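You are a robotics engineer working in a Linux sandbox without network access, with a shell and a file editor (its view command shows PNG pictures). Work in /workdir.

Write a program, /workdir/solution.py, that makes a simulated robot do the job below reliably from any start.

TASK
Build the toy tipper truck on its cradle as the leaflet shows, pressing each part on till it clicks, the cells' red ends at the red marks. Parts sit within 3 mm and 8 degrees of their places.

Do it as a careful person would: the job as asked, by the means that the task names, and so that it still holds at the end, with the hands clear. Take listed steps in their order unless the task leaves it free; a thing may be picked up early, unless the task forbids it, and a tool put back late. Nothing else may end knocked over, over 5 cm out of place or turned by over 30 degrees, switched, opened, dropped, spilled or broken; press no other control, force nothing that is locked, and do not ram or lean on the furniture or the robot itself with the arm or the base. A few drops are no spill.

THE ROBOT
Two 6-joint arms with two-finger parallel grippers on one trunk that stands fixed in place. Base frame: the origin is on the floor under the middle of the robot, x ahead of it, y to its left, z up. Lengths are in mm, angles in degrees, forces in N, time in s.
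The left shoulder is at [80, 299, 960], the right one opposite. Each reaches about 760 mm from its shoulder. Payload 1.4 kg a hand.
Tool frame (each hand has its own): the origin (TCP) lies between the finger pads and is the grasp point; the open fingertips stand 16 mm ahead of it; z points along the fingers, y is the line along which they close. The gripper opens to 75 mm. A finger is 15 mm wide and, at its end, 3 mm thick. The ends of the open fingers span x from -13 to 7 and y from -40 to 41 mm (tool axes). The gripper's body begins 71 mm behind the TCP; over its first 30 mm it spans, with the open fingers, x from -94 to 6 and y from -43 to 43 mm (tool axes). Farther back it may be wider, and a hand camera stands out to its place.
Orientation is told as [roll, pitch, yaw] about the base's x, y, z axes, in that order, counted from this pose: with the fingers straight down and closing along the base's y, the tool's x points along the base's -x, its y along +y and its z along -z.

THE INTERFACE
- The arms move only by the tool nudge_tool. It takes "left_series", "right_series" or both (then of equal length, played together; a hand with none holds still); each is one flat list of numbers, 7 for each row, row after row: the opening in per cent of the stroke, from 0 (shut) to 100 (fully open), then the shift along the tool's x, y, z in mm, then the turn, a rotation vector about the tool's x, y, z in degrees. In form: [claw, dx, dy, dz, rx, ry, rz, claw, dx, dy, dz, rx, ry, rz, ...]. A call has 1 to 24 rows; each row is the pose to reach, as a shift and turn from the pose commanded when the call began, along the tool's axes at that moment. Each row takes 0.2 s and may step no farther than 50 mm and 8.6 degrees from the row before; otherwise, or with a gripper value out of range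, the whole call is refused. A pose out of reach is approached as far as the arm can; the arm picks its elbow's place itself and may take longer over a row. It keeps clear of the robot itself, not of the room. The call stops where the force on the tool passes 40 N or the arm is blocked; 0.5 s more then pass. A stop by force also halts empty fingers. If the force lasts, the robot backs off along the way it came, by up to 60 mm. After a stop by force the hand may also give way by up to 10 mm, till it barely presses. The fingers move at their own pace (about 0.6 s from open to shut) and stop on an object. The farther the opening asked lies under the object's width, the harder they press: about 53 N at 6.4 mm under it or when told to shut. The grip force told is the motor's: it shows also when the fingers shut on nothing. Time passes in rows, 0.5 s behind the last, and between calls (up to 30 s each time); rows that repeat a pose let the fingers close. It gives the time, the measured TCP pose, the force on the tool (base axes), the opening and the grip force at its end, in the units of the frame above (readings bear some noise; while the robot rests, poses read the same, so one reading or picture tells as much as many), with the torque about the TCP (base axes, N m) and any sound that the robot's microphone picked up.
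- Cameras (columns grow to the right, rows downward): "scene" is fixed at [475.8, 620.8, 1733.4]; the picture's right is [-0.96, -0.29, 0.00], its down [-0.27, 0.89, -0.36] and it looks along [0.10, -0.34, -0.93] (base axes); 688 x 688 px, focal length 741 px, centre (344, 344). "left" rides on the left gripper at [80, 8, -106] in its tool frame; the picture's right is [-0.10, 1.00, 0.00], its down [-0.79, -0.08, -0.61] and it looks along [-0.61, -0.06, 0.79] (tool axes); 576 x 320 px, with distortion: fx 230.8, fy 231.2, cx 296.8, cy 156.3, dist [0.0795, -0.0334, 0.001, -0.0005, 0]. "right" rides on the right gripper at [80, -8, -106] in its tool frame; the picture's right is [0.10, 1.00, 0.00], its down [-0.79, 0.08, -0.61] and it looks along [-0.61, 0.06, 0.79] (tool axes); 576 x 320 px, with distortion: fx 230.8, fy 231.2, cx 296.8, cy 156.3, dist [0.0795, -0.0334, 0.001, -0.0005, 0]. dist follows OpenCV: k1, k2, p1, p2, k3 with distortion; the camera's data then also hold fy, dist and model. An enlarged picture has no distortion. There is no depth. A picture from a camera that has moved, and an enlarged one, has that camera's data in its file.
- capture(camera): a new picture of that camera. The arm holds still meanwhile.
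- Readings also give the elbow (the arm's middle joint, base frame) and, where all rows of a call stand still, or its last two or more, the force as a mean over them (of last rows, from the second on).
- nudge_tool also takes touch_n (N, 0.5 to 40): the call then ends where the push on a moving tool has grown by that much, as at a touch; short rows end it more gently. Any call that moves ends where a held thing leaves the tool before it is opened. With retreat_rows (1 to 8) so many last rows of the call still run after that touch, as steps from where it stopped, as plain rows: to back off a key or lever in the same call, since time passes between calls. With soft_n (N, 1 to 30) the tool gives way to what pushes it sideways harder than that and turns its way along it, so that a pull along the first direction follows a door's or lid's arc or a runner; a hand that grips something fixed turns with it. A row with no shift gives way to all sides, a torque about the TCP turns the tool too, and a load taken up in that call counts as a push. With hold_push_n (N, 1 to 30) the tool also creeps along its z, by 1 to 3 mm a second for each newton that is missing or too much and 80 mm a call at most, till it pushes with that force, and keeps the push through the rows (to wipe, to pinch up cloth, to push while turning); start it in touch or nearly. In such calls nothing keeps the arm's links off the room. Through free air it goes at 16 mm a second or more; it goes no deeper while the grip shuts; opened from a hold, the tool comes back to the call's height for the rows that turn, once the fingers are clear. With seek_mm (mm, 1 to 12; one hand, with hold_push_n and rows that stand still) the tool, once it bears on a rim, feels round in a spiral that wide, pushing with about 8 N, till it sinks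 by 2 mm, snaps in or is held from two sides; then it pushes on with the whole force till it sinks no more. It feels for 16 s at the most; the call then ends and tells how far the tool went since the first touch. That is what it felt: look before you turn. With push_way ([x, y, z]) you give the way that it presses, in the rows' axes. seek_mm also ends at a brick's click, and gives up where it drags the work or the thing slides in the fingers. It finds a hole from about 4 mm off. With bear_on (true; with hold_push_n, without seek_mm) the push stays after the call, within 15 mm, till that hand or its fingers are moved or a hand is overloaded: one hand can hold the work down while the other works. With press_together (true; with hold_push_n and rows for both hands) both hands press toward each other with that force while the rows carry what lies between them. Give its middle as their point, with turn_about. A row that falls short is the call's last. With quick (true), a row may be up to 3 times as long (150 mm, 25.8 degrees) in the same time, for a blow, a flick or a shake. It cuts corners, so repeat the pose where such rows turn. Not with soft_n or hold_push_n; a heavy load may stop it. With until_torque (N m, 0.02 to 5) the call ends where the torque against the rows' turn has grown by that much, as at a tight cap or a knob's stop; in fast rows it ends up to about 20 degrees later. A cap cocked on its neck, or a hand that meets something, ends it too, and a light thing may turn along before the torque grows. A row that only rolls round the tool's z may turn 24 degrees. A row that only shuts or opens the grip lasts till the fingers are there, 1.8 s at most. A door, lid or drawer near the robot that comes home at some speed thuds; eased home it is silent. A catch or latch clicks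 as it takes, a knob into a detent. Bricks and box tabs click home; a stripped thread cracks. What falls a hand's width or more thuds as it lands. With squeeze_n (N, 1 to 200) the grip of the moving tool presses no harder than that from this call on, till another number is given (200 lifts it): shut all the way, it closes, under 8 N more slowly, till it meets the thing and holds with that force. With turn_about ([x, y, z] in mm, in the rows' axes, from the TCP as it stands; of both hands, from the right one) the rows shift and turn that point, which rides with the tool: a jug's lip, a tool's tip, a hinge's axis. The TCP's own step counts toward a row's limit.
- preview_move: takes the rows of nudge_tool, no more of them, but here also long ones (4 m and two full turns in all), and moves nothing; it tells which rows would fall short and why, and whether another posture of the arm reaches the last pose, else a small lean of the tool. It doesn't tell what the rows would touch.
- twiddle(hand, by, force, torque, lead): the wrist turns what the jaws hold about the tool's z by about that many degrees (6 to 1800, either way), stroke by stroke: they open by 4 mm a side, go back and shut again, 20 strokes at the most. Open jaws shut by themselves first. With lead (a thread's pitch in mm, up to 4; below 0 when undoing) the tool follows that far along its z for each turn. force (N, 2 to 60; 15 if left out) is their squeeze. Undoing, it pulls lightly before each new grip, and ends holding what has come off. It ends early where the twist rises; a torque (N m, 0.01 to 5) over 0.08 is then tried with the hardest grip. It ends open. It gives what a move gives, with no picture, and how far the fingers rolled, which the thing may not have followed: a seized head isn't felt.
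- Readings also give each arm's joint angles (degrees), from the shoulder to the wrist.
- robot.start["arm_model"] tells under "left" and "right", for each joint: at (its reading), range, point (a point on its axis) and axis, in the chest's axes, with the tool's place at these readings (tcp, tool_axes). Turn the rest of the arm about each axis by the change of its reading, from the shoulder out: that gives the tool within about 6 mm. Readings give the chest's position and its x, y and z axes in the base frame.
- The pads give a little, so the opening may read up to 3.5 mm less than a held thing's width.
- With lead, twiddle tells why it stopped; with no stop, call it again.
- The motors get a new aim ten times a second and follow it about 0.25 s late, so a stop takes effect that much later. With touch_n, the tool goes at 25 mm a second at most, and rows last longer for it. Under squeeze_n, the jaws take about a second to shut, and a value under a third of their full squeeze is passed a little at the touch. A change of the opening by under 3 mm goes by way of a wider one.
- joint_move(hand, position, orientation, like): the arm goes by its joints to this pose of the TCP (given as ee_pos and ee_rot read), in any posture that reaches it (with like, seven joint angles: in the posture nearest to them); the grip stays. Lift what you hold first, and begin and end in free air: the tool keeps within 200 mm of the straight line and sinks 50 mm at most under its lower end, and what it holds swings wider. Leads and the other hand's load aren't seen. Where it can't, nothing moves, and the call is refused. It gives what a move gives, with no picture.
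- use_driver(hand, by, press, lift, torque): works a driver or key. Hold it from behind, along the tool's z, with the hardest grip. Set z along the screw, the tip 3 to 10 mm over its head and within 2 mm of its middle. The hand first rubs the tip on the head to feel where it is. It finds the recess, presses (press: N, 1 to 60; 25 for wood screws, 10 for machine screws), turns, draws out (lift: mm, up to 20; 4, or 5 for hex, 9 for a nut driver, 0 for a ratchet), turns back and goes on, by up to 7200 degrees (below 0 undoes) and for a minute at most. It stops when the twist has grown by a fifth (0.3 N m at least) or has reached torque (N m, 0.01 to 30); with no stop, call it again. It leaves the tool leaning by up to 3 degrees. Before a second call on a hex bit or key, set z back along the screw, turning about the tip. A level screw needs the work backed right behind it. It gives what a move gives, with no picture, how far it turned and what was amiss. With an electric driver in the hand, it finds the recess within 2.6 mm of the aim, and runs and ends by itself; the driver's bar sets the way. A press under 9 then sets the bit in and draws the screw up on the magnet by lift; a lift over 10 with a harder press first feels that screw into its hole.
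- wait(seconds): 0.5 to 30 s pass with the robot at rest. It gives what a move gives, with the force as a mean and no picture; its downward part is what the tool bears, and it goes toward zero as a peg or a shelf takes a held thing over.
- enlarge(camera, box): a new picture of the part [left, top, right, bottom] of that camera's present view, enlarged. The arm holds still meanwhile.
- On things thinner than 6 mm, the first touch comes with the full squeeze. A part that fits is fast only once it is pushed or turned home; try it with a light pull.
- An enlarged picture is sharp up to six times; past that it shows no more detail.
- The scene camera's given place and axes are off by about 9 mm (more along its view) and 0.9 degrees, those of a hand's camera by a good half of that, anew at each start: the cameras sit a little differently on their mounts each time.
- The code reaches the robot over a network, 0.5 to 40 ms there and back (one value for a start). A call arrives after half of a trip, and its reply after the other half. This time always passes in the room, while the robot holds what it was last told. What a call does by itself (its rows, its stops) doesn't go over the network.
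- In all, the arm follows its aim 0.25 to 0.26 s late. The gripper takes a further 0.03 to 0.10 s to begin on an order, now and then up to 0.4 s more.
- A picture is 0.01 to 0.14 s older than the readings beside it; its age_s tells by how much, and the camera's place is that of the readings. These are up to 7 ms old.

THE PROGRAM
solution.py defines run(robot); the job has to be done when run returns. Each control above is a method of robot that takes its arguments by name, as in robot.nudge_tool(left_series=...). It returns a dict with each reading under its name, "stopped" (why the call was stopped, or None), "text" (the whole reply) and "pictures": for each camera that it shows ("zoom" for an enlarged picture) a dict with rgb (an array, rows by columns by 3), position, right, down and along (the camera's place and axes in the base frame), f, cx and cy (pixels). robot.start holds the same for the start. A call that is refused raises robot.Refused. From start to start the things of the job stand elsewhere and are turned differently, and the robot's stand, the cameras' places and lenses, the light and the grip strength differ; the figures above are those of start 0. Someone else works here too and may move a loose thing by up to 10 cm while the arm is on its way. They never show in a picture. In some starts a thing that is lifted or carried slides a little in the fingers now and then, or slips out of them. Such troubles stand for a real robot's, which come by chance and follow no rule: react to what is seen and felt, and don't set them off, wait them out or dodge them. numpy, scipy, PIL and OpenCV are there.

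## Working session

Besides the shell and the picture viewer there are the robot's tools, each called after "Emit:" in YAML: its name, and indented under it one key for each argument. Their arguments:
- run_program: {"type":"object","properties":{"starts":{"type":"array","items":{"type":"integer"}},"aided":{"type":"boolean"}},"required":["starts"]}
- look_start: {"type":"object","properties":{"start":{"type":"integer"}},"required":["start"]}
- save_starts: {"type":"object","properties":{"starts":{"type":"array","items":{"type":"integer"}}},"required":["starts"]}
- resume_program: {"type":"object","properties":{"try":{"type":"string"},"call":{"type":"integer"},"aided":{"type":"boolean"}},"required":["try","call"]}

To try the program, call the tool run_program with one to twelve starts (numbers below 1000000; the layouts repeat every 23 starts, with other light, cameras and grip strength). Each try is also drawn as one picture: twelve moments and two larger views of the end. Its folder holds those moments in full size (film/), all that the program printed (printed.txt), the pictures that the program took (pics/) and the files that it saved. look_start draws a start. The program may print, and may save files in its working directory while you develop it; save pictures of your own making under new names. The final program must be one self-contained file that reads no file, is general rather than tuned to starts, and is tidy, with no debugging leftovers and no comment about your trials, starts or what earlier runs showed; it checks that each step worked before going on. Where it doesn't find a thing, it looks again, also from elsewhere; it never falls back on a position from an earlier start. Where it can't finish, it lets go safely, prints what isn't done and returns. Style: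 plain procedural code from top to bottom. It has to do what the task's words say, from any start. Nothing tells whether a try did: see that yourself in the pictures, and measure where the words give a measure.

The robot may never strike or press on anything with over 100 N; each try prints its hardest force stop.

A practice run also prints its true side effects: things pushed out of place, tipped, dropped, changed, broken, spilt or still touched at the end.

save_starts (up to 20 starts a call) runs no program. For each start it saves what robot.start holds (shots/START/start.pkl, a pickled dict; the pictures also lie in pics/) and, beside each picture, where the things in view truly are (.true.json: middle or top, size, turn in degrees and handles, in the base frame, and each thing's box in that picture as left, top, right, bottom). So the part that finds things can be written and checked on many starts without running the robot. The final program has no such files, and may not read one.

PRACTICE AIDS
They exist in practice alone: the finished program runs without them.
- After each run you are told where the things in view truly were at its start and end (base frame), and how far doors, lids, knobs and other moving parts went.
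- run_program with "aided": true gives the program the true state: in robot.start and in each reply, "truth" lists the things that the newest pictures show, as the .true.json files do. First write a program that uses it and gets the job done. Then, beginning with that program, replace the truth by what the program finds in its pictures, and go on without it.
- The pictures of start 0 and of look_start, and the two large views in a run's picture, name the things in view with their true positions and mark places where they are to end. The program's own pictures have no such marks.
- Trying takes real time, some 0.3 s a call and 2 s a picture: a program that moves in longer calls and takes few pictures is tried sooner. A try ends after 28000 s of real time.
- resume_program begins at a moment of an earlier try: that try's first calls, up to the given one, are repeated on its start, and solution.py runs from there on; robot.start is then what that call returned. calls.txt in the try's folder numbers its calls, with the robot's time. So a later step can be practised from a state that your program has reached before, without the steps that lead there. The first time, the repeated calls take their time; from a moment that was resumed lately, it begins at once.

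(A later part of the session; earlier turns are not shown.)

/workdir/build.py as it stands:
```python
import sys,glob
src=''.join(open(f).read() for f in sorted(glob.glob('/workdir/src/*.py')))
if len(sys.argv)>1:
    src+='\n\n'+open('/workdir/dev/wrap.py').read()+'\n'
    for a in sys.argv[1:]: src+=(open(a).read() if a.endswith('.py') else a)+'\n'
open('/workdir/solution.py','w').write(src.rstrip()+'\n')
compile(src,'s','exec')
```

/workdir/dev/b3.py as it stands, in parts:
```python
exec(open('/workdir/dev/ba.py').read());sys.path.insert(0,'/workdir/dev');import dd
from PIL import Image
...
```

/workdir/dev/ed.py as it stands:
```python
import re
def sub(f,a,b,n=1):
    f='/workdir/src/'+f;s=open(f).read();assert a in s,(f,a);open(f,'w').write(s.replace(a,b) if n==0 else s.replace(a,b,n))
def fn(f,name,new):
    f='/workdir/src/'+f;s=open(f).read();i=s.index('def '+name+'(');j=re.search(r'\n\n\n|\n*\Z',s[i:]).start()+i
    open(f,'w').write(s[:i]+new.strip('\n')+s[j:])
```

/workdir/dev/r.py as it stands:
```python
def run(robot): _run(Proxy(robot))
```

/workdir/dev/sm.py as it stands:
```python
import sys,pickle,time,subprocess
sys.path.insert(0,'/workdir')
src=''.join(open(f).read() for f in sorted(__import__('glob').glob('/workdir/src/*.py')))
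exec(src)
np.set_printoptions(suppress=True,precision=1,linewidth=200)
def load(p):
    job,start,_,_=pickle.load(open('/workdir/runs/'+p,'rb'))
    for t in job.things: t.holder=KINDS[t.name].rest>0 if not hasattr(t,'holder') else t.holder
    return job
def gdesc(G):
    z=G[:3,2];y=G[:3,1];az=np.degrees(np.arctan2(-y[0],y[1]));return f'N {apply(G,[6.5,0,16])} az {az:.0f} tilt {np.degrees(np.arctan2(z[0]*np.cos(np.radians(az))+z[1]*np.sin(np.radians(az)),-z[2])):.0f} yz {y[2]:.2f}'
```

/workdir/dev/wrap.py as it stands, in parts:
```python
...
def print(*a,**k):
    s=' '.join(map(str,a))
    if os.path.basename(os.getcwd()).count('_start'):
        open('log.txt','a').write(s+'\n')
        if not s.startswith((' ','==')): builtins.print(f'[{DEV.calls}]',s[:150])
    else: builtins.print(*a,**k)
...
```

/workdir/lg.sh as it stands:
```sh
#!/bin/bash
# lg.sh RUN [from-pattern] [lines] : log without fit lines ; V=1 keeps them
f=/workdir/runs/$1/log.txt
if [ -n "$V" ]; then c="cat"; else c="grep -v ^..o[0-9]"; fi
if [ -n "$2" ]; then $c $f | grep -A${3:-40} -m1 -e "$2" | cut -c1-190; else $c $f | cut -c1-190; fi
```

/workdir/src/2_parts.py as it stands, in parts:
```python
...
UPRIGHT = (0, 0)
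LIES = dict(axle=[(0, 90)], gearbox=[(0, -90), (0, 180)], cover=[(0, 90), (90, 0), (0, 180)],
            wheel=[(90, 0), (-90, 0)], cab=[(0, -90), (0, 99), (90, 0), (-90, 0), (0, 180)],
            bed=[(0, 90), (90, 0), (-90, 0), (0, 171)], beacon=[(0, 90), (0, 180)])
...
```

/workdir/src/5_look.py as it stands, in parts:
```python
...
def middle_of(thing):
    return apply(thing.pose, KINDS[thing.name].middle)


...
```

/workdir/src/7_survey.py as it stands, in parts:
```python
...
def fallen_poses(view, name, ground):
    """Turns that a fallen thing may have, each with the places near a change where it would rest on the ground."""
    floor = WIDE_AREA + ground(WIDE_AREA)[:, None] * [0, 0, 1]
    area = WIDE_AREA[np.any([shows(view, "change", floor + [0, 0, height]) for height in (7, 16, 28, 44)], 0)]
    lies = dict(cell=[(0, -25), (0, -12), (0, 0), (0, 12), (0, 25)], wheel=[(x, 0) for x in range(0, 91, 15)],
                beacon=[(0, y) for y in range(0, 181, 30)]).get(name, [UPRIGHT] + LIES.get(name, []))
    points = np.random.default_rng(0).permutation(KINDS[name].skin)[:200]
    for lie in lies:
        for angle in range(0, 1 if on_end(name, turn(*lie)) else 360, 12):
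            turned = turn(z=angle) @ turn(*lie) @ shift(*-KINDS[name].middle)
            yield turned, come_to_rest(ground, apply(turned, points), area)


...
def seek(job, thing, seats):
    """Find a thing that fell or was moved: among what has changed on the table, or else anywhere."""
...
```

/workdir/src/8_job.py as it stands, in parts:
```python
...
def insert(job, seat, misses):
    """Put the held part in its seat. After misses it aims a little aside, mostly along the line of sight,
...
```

View /workdir/v/a.png

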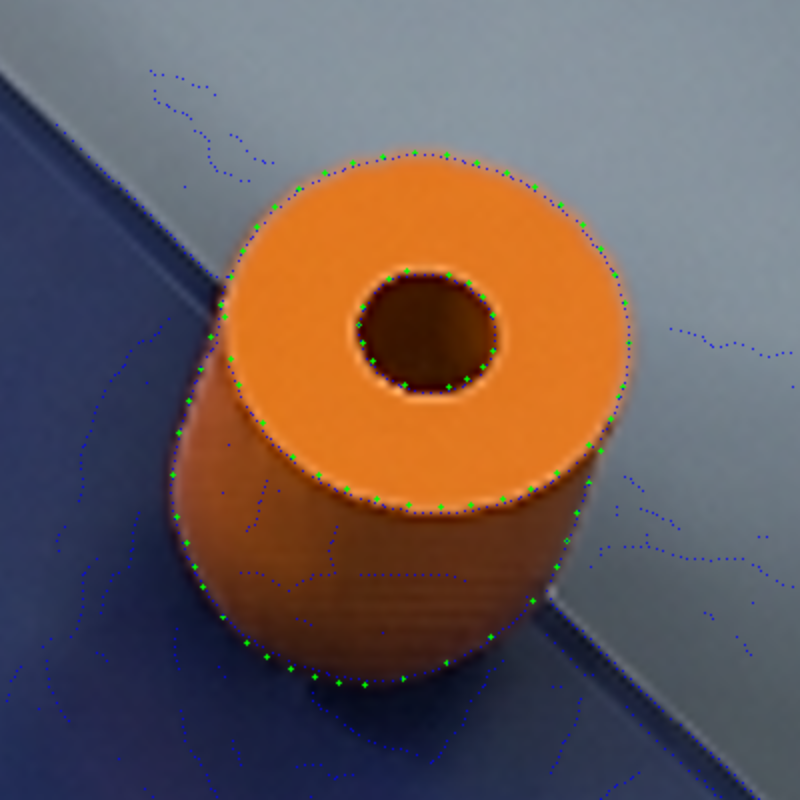

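```bash
cd /workdir; cat > /tmp/e4.py <<'E'
import sys;sys.path.insert(0,'/workdir/dev')
from ed import *
sub('7_survey.py','''    lies = dict(cell=[(0, -25), (0, -12), (0, 0), (0, 12), (0, 25)], wheel=[(x, 0) for x in range(0, 91, 15)],
                beacon=[(0, y) for y in range(0, 181, 30)]).get(name, [UPRIGHT] + LIES.get(name, []))
''','''    leaning = dict(cell=[(0, y) for y in range(-24, 25, 12)], wheel=[(x, 0) for x in range(0, 91, 15)])
''')
sub('7_survey.py','''    for lie in lies:
        for angle in range(0, 1 if''','''    for lie in leaning.get(name, [UPRIGHT] + LIES.get(name, [])):
        for angle in range(0, 1 if''')
E
python3 /tmp/e4.py; grep -l "pop" runs/*/log.txt | head; grep -h "pop" runs/*/log.txt | head -5
cat > /tmp/t7.py <<'E'
exec(open('/workdir/dev/sm.py').read())
import copy
for run,k in (('034_start25','0412'),('034_start51','0358')):
    job,view,thing,seats,truth=pickle.load(open(f'/workdir/runs/{run}/sf{k}.pkl','rb'))
    start=pickle.load(open(f'/workdir/runs/{run}/ck_ready.pkl','rb'))[1]
    job.robot=SimpleNamespace(start=start)
    travel=jaws=step_aside=lambda *a:None
    look=lambda *a:copy.copy(view);changes=lambda *a:[1];look_at_change=lambda *a:view
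    def look(*a):
        v=copy.copy(view);v.maps=dict(view.maps);return v
    locate_hand=lambda *a:True
    t0=time.time();seek(job,thing,seats);print(thing.lost,middle_of(thing),thing.pose[2,:3],time.time()-t0)
E
python3 /tmp/t7.py
```

```text
runs/031_start9/log.txt
  [535] heard: pop
False [357.1 -15.4   7.9] [-0. -0. -1.] 20.918132781982422
False [60.8 50.9 22. ] [0. 0. 1.] 38.850892543792725
```

```bash
cd /workdir; ./lg.sh 031_start9 | grep -B25 -A25 "heard: pop" | cut -c1-170; cat > dev/plans.py <<'E'
SEED=1
PLANS={71:dict(parts='chassis axle:near gearbox cell:above cover:above cab:above beacon:above bed:above'.split(),cap=750,each=200)}
E
python3 build.py dev/x3.py dev/plans.py dev/f1.py dev/r.py
```

```text
  [439] heard: snap
 press[439] F [ 0.   6.  -0.6] off [ 1.5  2.7  1.4  0.5 -0.1  0.1] read [ 1.3 -6.8  1.6] 
 press_home[439] clicked True read [ 1.3 -6.8  1.6] 58s
  TRUE chassis [-1.1 -0.8 40.   0. ] 0 [('wheel', '[-62.  -36.7  10.    0. ]', 90), ('wheel', '[ 59.6 -36.7  10.    0. ]', 90)]
== CK wheel2 call 443 clock 789.7 real 1295
 choose_grip[443] wheel at [188.7  19.3  27.5] h 1: N [-0. -4. -5.] az 90 tilt 16 final False 
 grasp[448] False width 59.5  12s
 choose_grip[448] wheel at [188.6  19.   28.6] h -180: N [ 0. -3. -5.] az -90 tilt 24 final True 
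 grasp[458] True width 42.6 in hand [ 0.4 -0.  -0.2 -0.  -0.1 -0. ] q [32.1 46.6 84.5 22.5 84.6 -7.2] 22s
 offer[475] 15 calls aside [0. 0. 0.] miss [ 0.2 -1.4  0.2 -0.2  0.1  0.2] q [ 21.6  62.9  48.4  42.   86.3 -20.1] 76s
 press[477] F [ 0.  -3.  -0.3] off [ 0.2 -9.  -0.6 -1.9 -0.5  0.2] read [-1.5  4.6 -0.2] 
  [478] heard: snap
 press[478] F [ 0.  -6.  -0.6] off [-0.1 -4.  -1.2 -0.9 -0.2 -0.3] read [-0.9  7.1  0.4] 
 press_home[478] clicked True read [-0.9  7.1  0.4] 86s
  TRUE chassis [-1.1 -0.8 40.  -1. ] 0 [('wheel', '[-62.1 -37.2  10.    0. ]', 90), ('wheel', '[ 60.3 -37.1  10.    0. ]', 90), ('wheel', '[59.7 37.1 10.   0. ]', 90)]
== CK wheel3 call 482 clock 861.5 real 1434
 choose_grip[482] wheel at [269.   19.2  27.5] h 0: N [-0. -4. -5.] az 90 tilt 16 final False 10s
 grasp[487] False width 59.5  12s
 choose_grip[487] wheel at [272.8  20.7  27.6] h 180: N [ 0.  -5.5 -5. ] az -90 tilt 40 final True 
 grasp[496] True width 42.8 in hand [-1.3  0.  -0.7  0.  -0.2 -0. ] q [ 41.9  36.5 111.2 -10.5  88.4   1.9] 18s
 offer[529] 31 calls aside [0. 0. 0.] miss [-0.8 -0.5  0.   0.1  0.1  0.2] q [  8.1  68.2  43.2  30.7  71.9 -29.8] 140s
 press[531] F [ 0.  -3.  -0.3] off [-1.5 -5.9  2.5 -0.3  0.1  0.4] read [ 1.6 -1.7 -0.2] 
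 press[532] F [ 0.  -6.  -0.6] off [-2.8 -3.   4.   0.2 -0.   0.4] read [0.6 3.9 2.1] 
 press_home[532] clicked False read [0.6 3.9 2.1] 150s
  [533] heard: snap
  [535] heard: pop
wheel: the truck doesn't show as it should
wheel: the truck doesn't show as it should
wheel: the truck doesn't show as it should
wheel: the truck doesn't show as it should
wheel: the truck doesn't show as it should
wheel: the truck doesn't show as it should
wheel: the truck doesn't show as it should
wheel: the truck doesn't show as it should
wheel: the truck doesn't show as it should
wheel: the truck doesn't show as it should
wheel: the truck doesn't show as it should
wheel: the truck doesn't show as it should
wheel: the truck doesn't show as it should
wheel: the truck doesn't show as it should
wheel: the truck doesn't show as it should
wheel: the truck doesn't show as it should
wheel: the truck doesn't show as it should
wheel: the truck doesn't show as it should
wheel: the truck doesn't show as it should
wheel: the truck doesn't show as it should
wheel: the truck doesn't show as it should
wheel: the truck doesn't show as it should
  TRUE chassis [-0.4  1.4 47.  -3. ] 4 [('wheel', '[-63.  -37.4  15.   -0. ]', 88), ('wheel', '[ 58.9 -38.1   7.   -0. ]', 88), ('wheel', '[58.5 36.2  5.  -0. ]', 92), ('
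== CK wheel3 call 669 clock 1154.9 real 2025
the wheel can't be fitted
```

Emit:
run_program:
  starts: [71,2,4,6,7,8,10,11]
  aided: true

```text
start 71: the program ran to its end; ended at 1564 s after 666 calls; force stops 0; side effects: none; picture: runs/035_start71/film.png
truly, at the start (base frame, mm): truck chassis middle [528.0, 233.0, 765.0], turned -138.0 degrees; drive gearbox middle [488.0, 343.0, 759.0], turned -34.0 degrees; front axle middle [428.0, 238.0, 755.0], turned -48.0 degrees; truck wheel middle [439.0, 73.0, 776.0], turned -135.0 degrees; truck wheel middle [382.0, 17.0, 776.0], turned -135.0 degrees; truck wheel middle [482.0, 30.0, 776.0], turned -135.0 degrees; truck wheel middle [425.0, -26.0, 776.0], turned -135.0 degrees; pen cell middle [365.0, 169.0, 761.0], turned -135.0 degrees; pen cell middle [393.0, 142.0, 761.0], turned -135.0 degrees; battery cover middle [621.0, 419.0, 758.0], turned -137.0 degrees; truck cab middle [683.0, 355.0, 776.0], turned -133.0 degrees; roof beacon middle [686.0, 442.0, 756.0], turned -161.0 degrees; tipper bed middle [781.0, 325.0, 769.0], turned -135.0 degrees
truly, at the end (base frame, mm): truck chassis middle [599.0, 175.0, 805.0], turned -135.0 degrees; drive gearbox middle [637.0, 213.0, 803.0], turned -135.0 degrees; front axle middle [558.0, 135.0, 798.0], turned 45.0 degrees; truck wheel middle [439.0, 73.0, 776.0], turned -133.0 degrees; truck wheel middle [382.0, 17.0, 776.0], turned -135.0 degrees; truck wheel middle [482.0, 30.0, 776.0], turned -135.0 degrees; truck wheel middle [425.0, -26.0, 776.0], turned -135.0 degrees; pen cell middle [586.0, 177.0, 804.0], turned -135.0 degrees; pen cell middle [392.0, 142.0, 761.0], turned -135.0 degrees; battery cover middle [594.0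, 170.0, 805.0], turned -135.0 degrees; truck cab middle [555.0, 131.0, 834.0], turned -135.0 degrees; roof beacon middle [558.0, 134.0, 865.0], turned 0.0 degrees; tipper bed middle [420.0, 110.0, 775.0], turned -132.0 degrees
[108] FORCED DROP axle near at [59.2 -0.5 83.5]
[110] axle: the axle left the fingers
[220] FORCED DROP cell above at [  9.9 -10.3  80.8]
[222] cell: the cell left the fingers
[290] FORCED DROP cover above at [13.7 -1.8 82.9]
[292] cover: the cover left the fingers
[338] FORCED DROP cab above at [ 67.4  -2.2 107.3]
[349] cab: the truck doesn't show as it should
[390] FORCED DROP beacon above at [ 61.   -2.  139.8]
[392] beacon: the beacon left the fingers
[512] bed: the bed isn't where it was
[567] bed: the bed isn't where it was
[605] bed: the fingers didn't close on the bed
[613] bed: the bed isn't where it was
[651] bed: the fingers didn't close on the bed
[660] FAILED bed TimeoutError('cap')
[667] Not fitted: cell, wheel, wheel, wheel, wheel, bed

start 2: the program ran to its end; ended at 1150 s after 635 calls; force stops 0; side effects: none; picture: runs/035_start2/film.png
truly, at the start (base frame, mm): truck chassis middle [528.0, 233.0, 765.0], turned -138.0 degrees; drive gearbox middle [488.0, 343.0, 759.0], turned -34.0 degrees; front axle middle [428.0, 238.0, 755.0], turned -48.0 degrees; truck wheel middle [439.0, 73.0, 776.0], turned -135.0 degrees; truck wheel middle [382.0, 17.0, 776.0], turned -135.0 degrees; truck wheel middle [482.0, 30.0, 776.0], turned -135.0 degrees; truck wheel middle [425.0, -26.0, 776.0], turned -135.0 degrees; pen cell middle [365.0, 169.0, 761.0], turned -135.0 degrees; pen cell middle [393.0, 142.0, 761.0], turned -135.0 degrees; battery cover middle [621.0, 419.0, 758.0], turned -137.0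 degrees; truck cab middle [683.0, 355.0, 776.0], turned -133.0 degrees; roof beacon middle [686.0, 442.0, 756.0], turned -161.0 degrees; tipper bed middle [781.0, 325.0, 769.0], turned -135.0 degrees
truly, at the end (base frame, mm): truck chassis middle [598.0, 175.0, 805.0], turned -135.0 degrees; drive gearbox middle [636.0, 212.0, 803.0], turned -135.0 degrees; front axle middle [558.0, 134.0, 798.0], turned 44.0 degrees; truck wheel middle [618.0, 247.0, 798.0], turned -135.0 degrees; truck wheel middle [532.0, 161.0, 798.0], turned -136.0 degrees; truck wheel middle [584.0, 108.0, 798.0], turned -136.0 degrees; truck wheel middle [671.0, 194.0, 798.0], turned -135.0 degrees; pen cell middle [585.0, 177.0, 805.0], turned -135.0 degrees; pen cell middle [601.0, 162.0, 804.0], turned 45.0 degrees; battery cover middle [593.0, 169.0, 805.0], turned -135.0 degrees; truck cab middle [554.0, 131.0, 834.0], turned -135.0 degrees; roof beacon middle [557.0, 134.0, 865.0], turned 179.0 degrees; tipper bed middle [622.0, 198.0, 837.0], turned -135.0 degrees
[635] The truck is built.

start 4: the program ran to its end; ended at 108 s after 41 calls; force stops 0; side effects: none; picture: runs/035_start4/film.png
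truly, at the start (base frame, mm): truck chassis middle [536.0, 224.0, 765.0], turned -136.0 degrees; drive gearbox middle [508.0, 350.0, 759.0], turned -57.0 degrees; front axle middle [394.0, 270.0, 755.0], turned -53.0 degrees; truck wheel middle [439.0, 73.0, 776.0], turned -135.0 degrees; truck wheel middle [382.0, 17.0, 776.0], turned -135.0 degrees; truck wheel middle [482.0, 30.0, 776.0], turned -135.0 degrees; truck wheel middle [425.0, -26.0, 776.0], turned -135.0 degrees; pen cell middle [365.0, 169.0, 761.0], turned -135.0 degrees; pen cell middle [393.0, 142.0, 761.0], turned -135.0 degrees; battery cover middle [584.0, 433.0, 758.0], turned -148.0 degrees; truck cab middle [638.0, 331.0, 776.0], turned -133.0 degrees; roof beacon middle [687.0, 364.0, 756.0], turned -105.0 degrees; tipper bed middle [751.0, 303.0, 769.0], turned -145.0 degrees
truly, at the end (base frame, mm): truck chassis middle [503.0, 210.0, 765.0], turned -146.0 degrees; drive gearbox middle [508.0, 350.0, 759.0], turned -57.0 degrees; front axle middle [394.0, 270.0, 755.0], turned -53.0 degrees; truck wheel middle [439.0, 73.0, 776.0], turned -135.0 degrees; truck wheel middle [382.0, 17.0, 776.0], turned -135.0 degrees; truck wheel middle [482.0, 30.0, 776.0], turned -135.0 degrees; truck wheel middle [425.0, -26.0, 776.0], turned -135.0 degrees; pen cell middle [365.0, 169.0, 761.0], turned -135.0 degrees; pen cell middle [393.0, 142.0, 761.0], turned -135.0 degrees; battery cover middle [584.0, 433.0, 758.0], turned -148.0 degrees; truck cab middle [638.0, 331.0, 776.0], turned -133.0 degrees; roof beacon middle [687.0, 364.0, 756.0], turned -105.0 degrees; tipper bed middle [751.0, 303.0, 769.0], turned -145.0 degrees
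[38] stopped in row 20 (left hand): the arm was blocked; the commanded pose is now the measured one
[41] Not fitted: chassis, axle, gearbox, cell, cell, cover, wheel, wheel, wheel, wheel, cab, bed, beacon

start 6: the program ran to its end; ended at 1291 s after 712 calls; force stops 0; side effects: none; picture: runs/035_start6/film.png
truly, at the start (base frame, mm): truck chassis middle [530.0, 243.0, 765.0], turned -131.0 degrees; drive gearbox middle [512.0, 375.0, 759.0], turned -45.0 degrees; front axle middle [462.0, 280.0, 755.0], turned -53.0 degrees; truck wheel middle [439.0, 73.0, 776.0], turned -135.0 degrees; truck wheel middle [382.0, 17.0, 776.0], turned -135.0 degrees; truck wheel middle [482.0, 30.0, 776.0], turned -135.0 degrees; truck wheel middle [425.0, -26.0, 776.0], turned -135.0 degrees; pen cell middle [365.0, 169.0, 761.0], turned -135.0 degrees; pen cell middle [393.0, 142.0, 761.0], turned -135.0 degrees; battery cover middle [620.0, 428.0, 758.0], turned -134.0 degrees; truck cab middle [684.0, 371.0, 776.0], turned -135.0 degrees; roof beacon middle [745.0, 457.0, 756.0], turned -105.0 degrees; tipper bed middle [786.0, 348.0, 769.0], turned -139.0 degrees
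truly, at the end (base frame, mm): truck chassis middle [599.0, 175.0, 805.0], turned -134.0 degrees; drive gearbox middle [636.0, 213.0, 803.0], turned -135.0 degrees; front axle middle [559.0, 134.0, 798.0], turned 45.0 degrees; truck wheel middle [618.0, 247.0, 798.0], turned -135.0 degrees; truck wheel middle [532.0, 160.0, 798.0], turned -135.0 degrees; truck wheel middle [585.0, 108.0, 798.0], turned -135.0 degrees; truck wheel middle [440.0, 73.0, 776.0], turned -135.0 degrees; pen cell middle [586.0, 177.0, 805.0], turned -135.0 degrees; pen cell middle [601.0, 162.0, 805.0], turned 46.0 degrees; battery cover middle [593.0, 169.0, 805.0], turned -134.0 degrees; truck cab middle [684.0, 371.0, 776.0], turned -135.0 degrees; roof beacon middle [745.0, 457.0, 756.0], turned -105.0 degrees; tipper bed middle [786.0, 348.0, 769.0], turned -139.0 degrees
[456] wheel: the truck doesn't show as it should
[507] wheel: the wheel doesn't show in the fingers
[513] wheel: the wheel doesn't show in the fingers
[520] wheel: the wheel doesn't show in the fingers
[555] wheel: the wheel doesn't show in the fingers
[568] wheel: the wheel doesn't show in the fingers
[580] wheel: the wheel doesn't show in the fingers
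[634] wheel: the wheel doesn't show in the fingers
[644] wheel: the wheel doesn't show in the fingers
[651] wheel: the wheel doesn't show in the fingers
[682] wheel: the wheel doesn't show in the fingers
[696] FAILED wheel TimeoutError('cap')
[696] stop
[713] Not fitted: wheel, cab, bed, beacon

start 7: the program ran to its end; ended at 1274 s after 627 calls; force stops 0; side effects: none; picture: runs/035_start7/film.png
truly, at the start (base frame, mm): truck chassis middle [536.0, 240.0, 765.0], turned -124.0 degrees; drive gearbox middle [516.0, 360.0, 759.0], turned -44.0 degrees; front axle middle [391.0, 256.0, 755.0], turned -57.0 degrees; truck wheel middle [439.0, 73.0, 776.0], turned -135.0 degrees; truck wheel middle [382.0, 17.0, 776.0], turned -135.0 degrees; truck wheel middle [482.0, 30.0, 776.0], turned -135.0 degrees; truck wheel middle [425.0, -26.0, 776.0], turned -135.0 degrees; pen cell middle [365.0, 169.0, 761.0], turned -135.0 degrees; pen cell middle [384.0, 133.0, 761.0], turned -135.0 degrees; battery cover middle [602.0, 432.0, 758.0], turned -159.0 degrees; truck cab middle [692.0, 377.0, 776.0], turned -142.0 degrees; roof beacon middle [740.0, 452.0, 756.0], turned -157.0 degrees; tipper bed middle [745.0, 309.0, 769.0], turned -134.0 degrees
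truly, at the end (base frame, mm): truck chassis middle [599.0, 174.0, 805.0], turned -135.0 degrees; drive gearbox middle [374.0, 217.0, 770.0], turned -178.0 degrees; front axle middle [559.0, 134.0, 798.0], turned 45.0 degrees; truck wheel middle [388.0, 253.0, 770.0], turned -178.0 degrees; truck wheel middle [532.0, 160.0, 798.0], turned -135.0 degrees; truck wheel middle [585.0, 107.0, 798.0], turned -135.0 degrees; truck wheel middle [384.0, 179.0, 778.0], turned -177.0 degrees; pen cell middle [586.0, 177.0, 805.0], turned -134.0 degrees; pen cell middle [601.0, 161.0, 804.0], turned 44.0 degrees; battery cover middle [594.0, 169.0, 805.0], turned -135.0 degrees; truck cab middle [692.0, 377.0, 776.0], turned -142.0 degrees; roof beacon middle [740.0, 452.0, 756.0], turned -157.0 degrees; tipper bed middle [745.0, 309.0, 769.0], turned -134.0 degrees
[502] wheel: the wheel was moved
[551] wheel: the wheel isn't where it was
[600] wheel: the wheel isn't where it was
[623] wheel: the wheel isn't where it was
[625] FAILED wheel TimeoutError('cap')
[625] stop
[628] Not fitted: wheel, cab, bed, beacon

start 8: the program ran to its end; ended at 1342 s after 714 calls; force stops 0; side effects: none; picture: runs/035_start8/film.png
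truly, at the start (base frame, mm): truck chassis middle [532.0, 250.0, 765.0], turned -130.0 degrees; drive gearbox middle [511.0, 369.0, 759.0], turned -57.0 degrees; front axle middle [438.0, 278.0, 755.0], turned -61.0 degrees; truck wheel middle [439.0, 73.0, 776.0], turned -135.0 degrees; truck wheel middle [382.0, 17.0, 776.0], turned -135.0 degrees; truck wheel middle [482.0, 30.0, 776.0], turned -135.0 degrees; truck wheel middle [425.0, -26.0, 776.0], turned -135.0 degrees; pen cell middle [365.0, 169.0, 761.0], turned -135.0 degrees; pen cell middle [393.0, 142.0, 761.0], turned -135.0 degrees; battery cover middle [641.0, 431.0, 758.0], turned -145.0 degrees; truck cab middle [694.0, 369.0, 776.0], turned -133.0 degrees; roof beacon middle [722.0, 418.0, 756.0], turned -144.0 degrees; tipper bed middle [781.0, 346.0, 769.0], turned -137.0 degrees
truly, at the end (base frame, mm): truck chassis middle [599.0, 174.0, 805.0], turned -135.0 degrees; drive gearbox middle [637.0, 212.0, 803.0], turned -134.0 degrees; front axle middle [558.0, 134.0, 798.0], turned 45.0 degrees; truck wheel middle [618.0, 246.0, 798.0], turned -134.0 degrees; truck wheel middle [532.0, 160.0, 798.0], turned -135.0 degrees; truck wheel middle [585.0, 108.0, 798.0], turned -135.0 degrees; truck wheel middle [671.0, 195.0, 798.0], turned -134.0 degrees; pen cell middle [586.0, 177.0, 804.0], turned -134.0 degrees; pen cell middle [601.0, 162.0, 804.0], turned 45.0 degrees; battery cover middle [593.0, 169.0, 805.0], turned -135.0 degrees; truck cab middle [555.0, 130.0, 834.0], turned -134.0 degrees; roof beacon middle [558.0, 133.0, 865.0], turned -165.0 degrees; tipper bed middle [622.0, 198.0, 837.0], turned -134.0 degrees
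[88] axle: the axle isn't where it was
[494] wheel: the wheel doesn't show in the fingers
[509] wheel: the wheel doesn't show in the fingers
[516] wheel: the wheel doesn't show in the fingers
[714] The truck is built.

start 10: the program ran to its end; ended at 1158 s after 633 calls; force stops 2, the hardest at 46 N; side effects: none; picture: runs/035_start10/film.png
truly, at the start (base frame, mm): truck chassis middle [547.0, 250.0, 765.0], turned -134.0 degrees; drive gearbox middle [493.0, 334.0, 759.0], turned -35.0 degrees; front axle middle [412.0, 257.0, 755.0], turned -60.0 degrees; truck wheel middle [439.0, 73.0, 776.0], turned -135.0 degrees; truck wheel middle [382.0, 17.0, 776.0], turned -135.0 degrees; truck wheel middle [482.0, 30.0, 776.0], turned -135.0 degrees; truck wheel middle [425.0, -26.0, 776.0], turned -135.0 degrees; pen cell middle [365.0, 169.0, 761.0], turned -135.0 degrees; pen cell middle [393.0, 142.0, 761.0], turned -135.0 degrees; battery cover middle [630.0, 446.0, 758.0], turned -140.0 degrees; truck cab middle [674.0, 365.0, 776.0], turned -138.0 degrees; roof beacon middle [738.0, 422.0, 756.0], turned -107.0 degrees; tipper bed middle [759.0, 314.0, 769.0], turned -141.0 degrees
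truly, at the end (base frame, mm): truck chassis middle [598.0, 175.0, 805.0], turned -135.0 degrees; drive gearbox middle [636.0, 212.0, 803.0], turned -135.0 degrees; front axle middle [558.0, 135.0, 798.0], turned 45.0 degrees; truck wheel middle [618.0, 247.0, 798.0], turned -135.0 degrees; truck wheel middle [532.0, 161.0, 798.0], turned -135.0 degrees; truck wheel middle [584.0, 108.0, 798.0], turned -135.0 degrees; truck wheel middle [671.0, 194.0, 798.0], turned -135.0 degrees; pen cell middle [585.0, 177.0, 805.0], turned -135.0 degrees; pen cell middle [601.0, 162.0, 805.0], turned 45.0 degrees; battery cover middle [593.0, 169.0, 805.0], turned -135.0 degrees; truck cab middle [554.0, 131.0, 834.0], turned -135.0 degrees; roof beacon middle [557.0, 134.0, 865.0], turned -127.0 degrees; tipper bed middle [622.0, 198.0, 837.0], turned -135.0 degrees
[633] The truck is built.

start 11: the program ran to its end; ended at 1454 s after 679 calls; force stops 0; side effects: none; picture: runs/035_start11/film.png
truly, at the start (base frame, mm): truck chassis middle [559.0, 248.0, 765.0], turned -137.0 degrees; drive gearbox middle [529.0, 358.0, 759.0], turned -68.0 degrees; front axle middle [452.0, 273.0, 755.0], turned -62.0 degrees; truck wheel middle [439.0, 73.0, 776.0], turned -135.0 degrees; truck wheel middle [382.0, 17.0, 776.0], turned -135.0 degrees; truck wheel middle [482.0, 30.0, 776.0], turned -135.0 degrees; truck wheel middle [425.0, -26.0, 776.0], turned -135.0 degrees; pen cell middle [365.0, 169.0, 761.0], turned -135.0 degrees; pen cell middle [393.0, 142.0, 761.0], turned -135.0 degrees; battery cover middle [635.0, 415.0, 758.0], turned -110.0 degrees; truck cab middle [686.0, 348.0, 776.0], turned -127.0 degrees; roof beacon middle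 [758.0, 440.0, 756.0], turned -139.0 degrees; tipper bed middle [763.0, 314.0, 769.0], turned -132.0 degrees
truly, at the end (base frame, mm): truck chassis middle [477.0, 191.0, 794.0], turned -43.0 degrees; drive gearbox middle [440.0, 226.0, 777.0], turned -44.0 degrees; front axle middle [518.0, 153.0, 803.0], turned 137.0 degrees; truck wheel middle [407.0, 206.0, 770.0], turned -44.0 degrees; truck wheel middle [493.0, 126.0, 804.0], turned -43.0 degrees; truck wheel middle [544.0, 180.0, 802.0], turned -43.0 degrees; truck wheel middle [456.0, 278.0, 770.0], turned -2.0 degrees; pen cell middle [475.0, 179.0, 797.0], turned -44.0 degrees; pen cell middle [490.0, 194.0, 795.0], turned 138.0 degrees; battery cover middle [482.0, 187.0, 796.0], turned -43.0 degrees; truck cab middle [687.0, 347.0, 776.0], turned -127.0 degrees; roof beacon middle [758.0, 440.0, 756.0], turned -139.0 degrees; tipper bed middle [763.0, 314.0, 769.0], turned -132.0 degrees
[157] gearbox: the truck doesn't show as it should
[170] gearbox: the truck doesn't show as it should
[580] wheel: the wheel isn't where it was
[614] wheel: the wheel isn't where it was
[648] wheel: the wheel isn't where it was
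[677] FAILED wheel TimeoutError('cap')
[677] stop
[680] Not fitted: wheel, cab, bed, beacon
```

```bash
cd /workdir; V=1 ./lg.sh 035_start7 'CK wheel3' 130; 
```

```text
== CK wheel3 call 403 clock 725.4 real 1452
 choose_grip[408] wheel at [269.   19.2  27.5] h 0 up [0. 0. 1.]: N [-0. -4. -5.] az 90 tilt 28 lie (0, 0) 
  o165 locate share 0.45 n 244 d [ 1.7 -0.2  0.7  0.5  0.  -0.5] 0.8s
 grasp[413] False width 60.7  11s
 choose_grip[413] wheel at [270.7  19.   27.5] h 180 up [ 0. -0.  1.]: N [ 0.  -5.5 -5. ] az -90 tilt 40 lie None 
  o166 locate share 0.60 n 231 d [-0.6 -0.3  1.2  0.2 -0.  -0.1] 0.9s
  o167 locate share 0.64 n 215 d [ 1.8 -0.2  0.9 -0.3 -0.1 -0.2] 1.1s
 grasp[422] True width 42.6 in hand [-2.1  0.  -1.2  0.   0.2 -0. ] q [ 40.5  37.4 110.7 -10.   85.1  -2.4] 18s
  o168 locate share 0.63 n 250 d [ 0.  -0.6 -0.1 -0.1 -0.   0.1] 0.5s
  o169 locate share 0.66 n 250 d [-0.  -0.8 -0.1 -0.1 -0.1  0.3] 1.5s
  o170 locate_hand share 0.38 n 771 d [ 2.4 -0.2 -0.1 -0.1 -0.2 -0.2] 1.0s
  o171 locate_truck share 0.40 n 752 d [-0.  -0.1  0.   0.  -0.  -0.1] 0.6s
  o172 locate share 0.60 n 124 d [ 0.  -0.1  0.   0.  -0.   0. ] 0.5s
  o173 locate share 0.58 n 124 d [ 0.  -0.3  0.1  0.1 -0.1  0.1] 0.5s
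  o174 locate_hand share 0.52 n 887 d [-0.   0.   0.1  0.1 -0.   0. ] 1.1s
  o175 locate_truck share 0.52 n 887 d [-0.   0.  -0.  -0.   0.   0.1] 1.3s
  o176 locate share 0.56 n 96 d [-0.  -0.   0.   0.1 -0.   0. ] 0.6s
  o177 locate share 0.58 n 68 d [-0.  -0.3  0.  -0.1 -0.1  0. ] 0.8s
  o178 locate_hand share 0.52 n 910 d [-1.7 -0.6  0.6  0.1  0.1  0.2] 0.8s
  o179 locate_truck share 0.52 n 904 d [-0.   0.  -0.  -0.   0.   0.1] 1.3s
  o180 locate share 0.63 n 113 d [-0. -0. -0. -0. -0.  0.] 0.5s
  o181 locate share 0.61 n 114 d [-0.1 -0.1 -0.  -0.  -0.1  0.2] 1.3s
  o182 locate_hand share 0.53 n 926 d [-0.1  0.1  0.3  0.1  0.   0. ] 1.2s
  o183 locate_truck share 0.53 n 926 d [-0. -0.  0. -0.  0.  0.] 1.6s
 offer[443] 19 calls aside [0. 0. 0.] miss [-0.1 -0.9 -0.8  0.1 -0.  -0.1] q [  7.1  68.5  43.1  30.8  69.4 -32.9] 76s
 go_in[444] off [-0.6  0.3  1.7] 
 press[445] F [ 0.  -3.  -0.3] off [-1.4 -1.2  2.1  0.3  0.5  0.1] read [ 1.4  1.8 -0.2] 
 press[446] F [ 0.  -6.  -0.6] off [-3.  -0.3  3.   0.2  0.6  0.4] read [-0.6  6.9  1.2] 
 press_home[446] clicked False read [-0.6  6.9  1.2] 
  o184 locate share 0.52 n 66 d [-0.   0.  -0.  -0.1  0.   0. ] 0.4s
  o185 locate share 0.53 n 66 d [-0.   0.3 -0.1 -0.2  0.  -0. ] 0.4s
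  o186 how_far_out share 0.47 n 963 d [-3.  -4.1  0.7  1.5  0.2  1.7] 1.2s
 how_far_out[447] 7.6 
  o187 locate share 0.56 n 80 d [-0.  -0.   0.   0.1  0.   0. ] 0.4s
  o188 locate share 0.59 n 49 d [-0.  -0.3  0.1  0.3 -0.1 -0. ] 0.5s
  o189 locate_hand share 0.48 n 856 d [ 2.3  2.1 -1.4  0.  -0.  -0.3] 0.6s
  o190 locate_truck share 0.50 n 854 d [ 0.   0.2 -0.  -0.   0.   0.1] 0.6s
  o191 locate share 0.43 n 95 d [ 0.  -0.   0.   0.1 -0.   0. ] 0.5s
  o192 locate share 0.47 n 96 d [-0.  -0.7  0.1  0.1 -0.2 -0. ] 0.5s
  o193 locate_hand share 0.54 n 928 d [-2.9 -1.1  1.6  0.1  0.2  0.3] 1.3s
  o194 locate_truck share 0.54 n 924 d [-0.  0. -0. -0.  0.  0.] 0.7s
  o195 locate share 0.64 n 118 d [-0.  -0.1  0.  -0.1 -0.  -0. ] 0.5s
  o196 locate share 0.63 n 119 d [-0.  -0.4  0.  -0.1 -0.2  0.1] 1.6s
  o197 locate_hand share 0.52 n 936 d [-0.4 -0.6 -0.4 -0.1 -0.   0.1] 2.0s
  o198 locate_truck share 0.52 n 938 d [-0.  0. -0. -0.  0.  0.] 2.7s
  o199 locate share 0.57 n 113 d [-0. -0. -0.  0. -0.  0.] 1.1s
  o200 locate share 0.58 n 112 d [-0.  -0.1  0.   0.  -0.3  0.1] 1.2s
  o201 locate_hand share 0.52 n 921 d [ 0.8  0.3  0.3 -0.  -0.  -0.1] 2.1s
  o202 locate_truck share 0.52 n 921 d [ 0. -0.  0.  0. -0. -0.] 3.0s
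 offer[468] 20 calls aside [0.  0.  1.2] miss [ 0.4 -0.2 -0.1  0.3  0.  -0.1] q [  7.1  68.9  42.1  31.5  69.7 -32.9] 86s
 go_in[469] off [0.5 1.6 0.7] 
 press[470] F [ 0.  -3.  -0.3] off [-0.7 -2.9 -0.1 -0.5  0.1  0.3] read [ 0.8  0.4 -1. ] 
 press[471] F [ 0.  -6.  -0.6] off [-3.5 -2.9  0.2 -0.7 -0.   0.8] read [-1.4  7.   1.4] 
 press[472] F [  0. -10.  -1.] off [-3.1 -4.1  2.4 -0.6 -0.4  0.8] read [ 0.4 10.2  3.9] 
  [473] heard: snap, pop
 press[473] F [  0.  -14.   -1.4] off [-3.7 -9.2  0.5 -0.9 -0.7  1.4] read [-0.7 13.8  1.4] 
 press_home[473] clicked False read [-0.7 13.8  1.4] 
  o203 locate share 0.52 n 57 d [-0.  0. -0.  0. -0. -0.] 0.5s
  o204 locate share 0.54 n 57 d [-0.   0.6 -0.1  0.  -0.1  0. ] 0.6s
  o205 how_far_out share 0.43 n 1011 d [-3.  -9.  -0.3  2.3 -0.   1.7] 2.1s
 how_far_out[474] 0.8 
  o206 locate_hand share 0.38 n 789 d [-0.3 -1.1 -0.8 -0.1 -0.1  0.1] 1.0s
  o207 locate_truck share 0.39 n 774 d [ 0. -0.  0. -0.  0.  0.] 0.7s
  o208 locate share 0.68 n 121 d [-0.6 -0.3  1.   0.2  0.   1. ] 1.2s
 review[480] lost False off [-0.6 -0.3  1.   0.2  0.   0.9] 9s
 choose_grip[480] wheel at [-62.7  36.6  50.2] h -179 up [0.1 0.  1. ]: N [ 0.  -5.5 -5. ] az -90 tilt 40 lie None 
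  o209 locate share 0.65 n 141 d [ 1.8  1.7 -0.3  0.   0.3 -0.1] 2.4s
 grasp[484] False width 59.9  8s
 choose_grip[484] wheel at [-60.9  38.3  50.2] h 1 up [-0.1 -0.   1. ]: N [ 0.   5.5 -5. ] az 90 tilt 40 lie (0, 0) 
  o210 locate share 0.56 n 156 d [-0.3 -0.3 -0.3 -0.1  0.1 -0.1] 1.2s
  o211 locate share 0.53 n 87 d [ 0.1 -1.8 -1.1 -0.3 -1.1  0.1] 1.5s
  o212 locate share 0.51 n 81 d [ 0.3 -0.1 -1.4  0.1 -0.4 -0.1] 1.4s
wheel: the wheel was moved
 choose_grip[505] wheel at [-60.8  36.2  50.2] h -179 up [0.1 0.  1. ]: N [ 0.  -5.5 -5. ] az -90 tilt 40 lie None 
  o213 locate share 0.62 n 142 d [-0.8  0.8 -0.2  0.5 -0.5 -0.3] 1.4s
 grasp[509] False width 60.3  
 choose_grip[509] wheel at [-61.6  36.9  50.2] h 1 up [-0.1 -0.   1. ]: N [ 0.  8. -5.] az 90 tilt 40 lie (0, 0) 
  o214 locate share 0.52 n 162 d [ 0.1  0.4  0.1  0.1  0.2 -0. ] 1.1s
  o215 locate share 0.56 n 92 d [ 1.6 -0.1 -1.2 -0.4 -0.3 -0.1] 2.3s
  o216 locate share 0.56 n 89 d [ 1.1  0.7 -1.3  0.   0.4 -0.1] 0.8s
  o217 locate share 0.53 n 93 d [-0.3  0.2 -1.3 -0.1  0.3 -0.3] 1.6s
 grasp[528] True width 42.3 in hand [ 2.3  0.  -0.1 -0.   0.5  0. ] q [  6.4  65.2  49.   28.5  68.4 -32.6] 46s
  o218 locate share 0.25 n 261 d [-0.1 -0.1 -0.3 -0.1  0.  -0. ] 0.5s
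  o219 locate share 0.26 n 261 d [-0.  -0.7 -0.2 -0.3 -0.1  0.1] 0.7s
  o220 locate share 0.21 n 329 d [ 0.   0.  -0.1  0.2 -0.3  0. ] 1.2s
  o221 locate share 0.20 n 322 d [ 0.3  0.3 -0.1  0.6 -0.6  0.1] 1.3s
  o222 locate share 0.20 n 322 d [ 0.4  0.3 -0.1  0.6 -0.6  0.1] 0.7s
 go_in[539] off [-1.8 -0.7  3.8] 
 press[540] F [ 0.  0. -2.] off [-1.5 -1.   1.4  0.2  0.4  0.1] read [-2.  -0.4  3.4] 
 set_down[543] (0, 0) tool N [  85.1 -211.6   62.9] az -138 tilt 41 43s
 choose_grip[543] wheel at [  95.9 -205.6   22. ] h 132 up [0. 0. 1.]: N [ 0.  -5.5 -5. ] az -90 tilt 40 lie None 
  o223 locate share 0.29 n 239 d [-2.3  7.4  0.   0.8 -0.8  7.4] 0.8s
wheel: the wheel isn't where it was
 changes [5406, 2333, 2223, 36]
 spot_fallen[559] ['1.01 [ 134. -141.   27.] [0. 0. 1.]', '0.99 [  88. -200.   22.] [0. 0. 1.]']
 spot_fallen[560] ['0.66 [-56. -34.  94.] [0.  0.3 1. ]', '0.58 [-34. -24.  94.] [-0.  0.  1.]']
 spot_fallen[561] ['0.54 [290.  19.  29.] [0.  0.3 0.9]', '0.50 [249.   4.  29.] [0.  0.3 0.9]']
  o224 locate_hand share 0.38 n 1021 d [ 1.4 -0.2 -2.2 -0.2 -0.2 -0.4] 3.4s
 look_over N [ 109.6 -172.4   75.7] az 122 tilt 5
 spot_fallen[568] ['1.00 [ 134. -141.   27.] [0. 0. 1.]', '1.00 [ 134. -141.   27.] [0. 0. 1.]']
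  o0 second 0.99 [ 134. -139.   27.] [0. 0. 1.] h 141
  o0 second 0.98 [  86. -198.   22.] [0. 0. 1.] h 141
  o0 second 0.96 [  86. -198.   22.] [0. 0. 1.] h 141
  o0 second 0.40 [ 102. -169.   22.] [0. 0. 1.] h 48
  o0 second 0.35 [ 124. -170.   24.] [0.  0.2 1. ] h -93
  o0 second 0.47 [ 136. -138.   30.] [-0.   0.2  1. ] h -39
  o0 second 0.25 [  85. -185.   21.] [0.  0.4 0.9] h 52
  o0 second 0.55 [ 115. -165.   19.] [0.  0.3 0.9] h 55
  o0 second 0.99 [ 134. -139.   27.] [0. 0. 1.] h 141
  o0 second 0.93 [ 134. -139.   27.] [0. 0. 1.] h -39
  o0 second 0.98 [  86. -198.   22.] [0. 0. 1.] h 141
  o0 second 0.99 [  86. -199.   22.] [0. 0. 1.] h -39
  o0 second 0.59 [ 101. -168.   22.] [0. 0. 1.] h 142
  o0 second 0.71 [ 106. -172.   22.] [0. 0. 1.] h -38
 make_sure[568] 2.00 [ 134. -139.   27.] up [0. 0. 1.] 84s
  SEEK[568] wheel lost False at [ 133.7 -139.2   27.5] up [0. 0. 1.] h -39 201s TRUE [((86.0, -200.0, 22.0), 137, 94), ((133.0, -142.0, 28.0), 138, 86)]
== CK seek569 call 569 clock 1074.2 real 2129
 choose_grip[569] wheel at [ 133.7 -139.2   27.5] h -39 up [0. 0. 1.]: N [-0. -4. -5.] az 90 tilt 28 lie (0, 0) 
  o225 locate share 0.22 n 245 d [ 0.5 -1.4  2.1  0.5 -0.3  1.5] 1.3s
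  o226 locate_hand share 0.41 n 607 d [-0.3  0.4  0.3  0.2  0.1 -0.1] 0.7s
  o227 locate share 0.23 n 280 d [ 1.6 -2.6  2.6  0.   0.   1.6] 0.9s
  o228 locate_hand share 0.32 n 349 d [ 0.8  0.6  0.4  0.1 -0.  -0.2] 0.7s
 grasp[580] True width 42.8 in hand [-3.9  0.  -1.1  0.  -0.6  0. ] q [ 11.1  29.2 116.6  24.3  61.3 -69.6] 27s
  o229 locate share 0.18 n 323 d [ 0.2 -0.3  0.5  0.4 -0.3 -0.1] 0.4s
  o230 locate share 0.31 n 329 d [-2.  -2.6  2.2  3.3 -2.5  0.5] 0.6s
  o231 locate share 0.31 n 322 d [ 0.1  0.1 -0.   0.1 -0.2  0. ] 1.5s
  o232 locate share 0.31 n 322 d [ 0.5  0.4  0.2  0.3 -0.7  0.3] 1.7s
 go_in[589] off [-0.  -0.7  3.7] 
 press[590] F [ 0.  0. -2.] off [ 0.1 -0.9  2.4 -0.   0.3  0.3] read [ 0.1 -0.8  8.1] 
 set_down[593] (0, 0) tool N [  98.3 -201.5   56.6] az -138 tilt 24 37s
 choose_grip[593] wheel at [  95.9 -205.6   22. ] h 132 up [0. 0. 1.]: N [ 0.  -5.5 -5. ] az -90 tilt 40 lie None 
```

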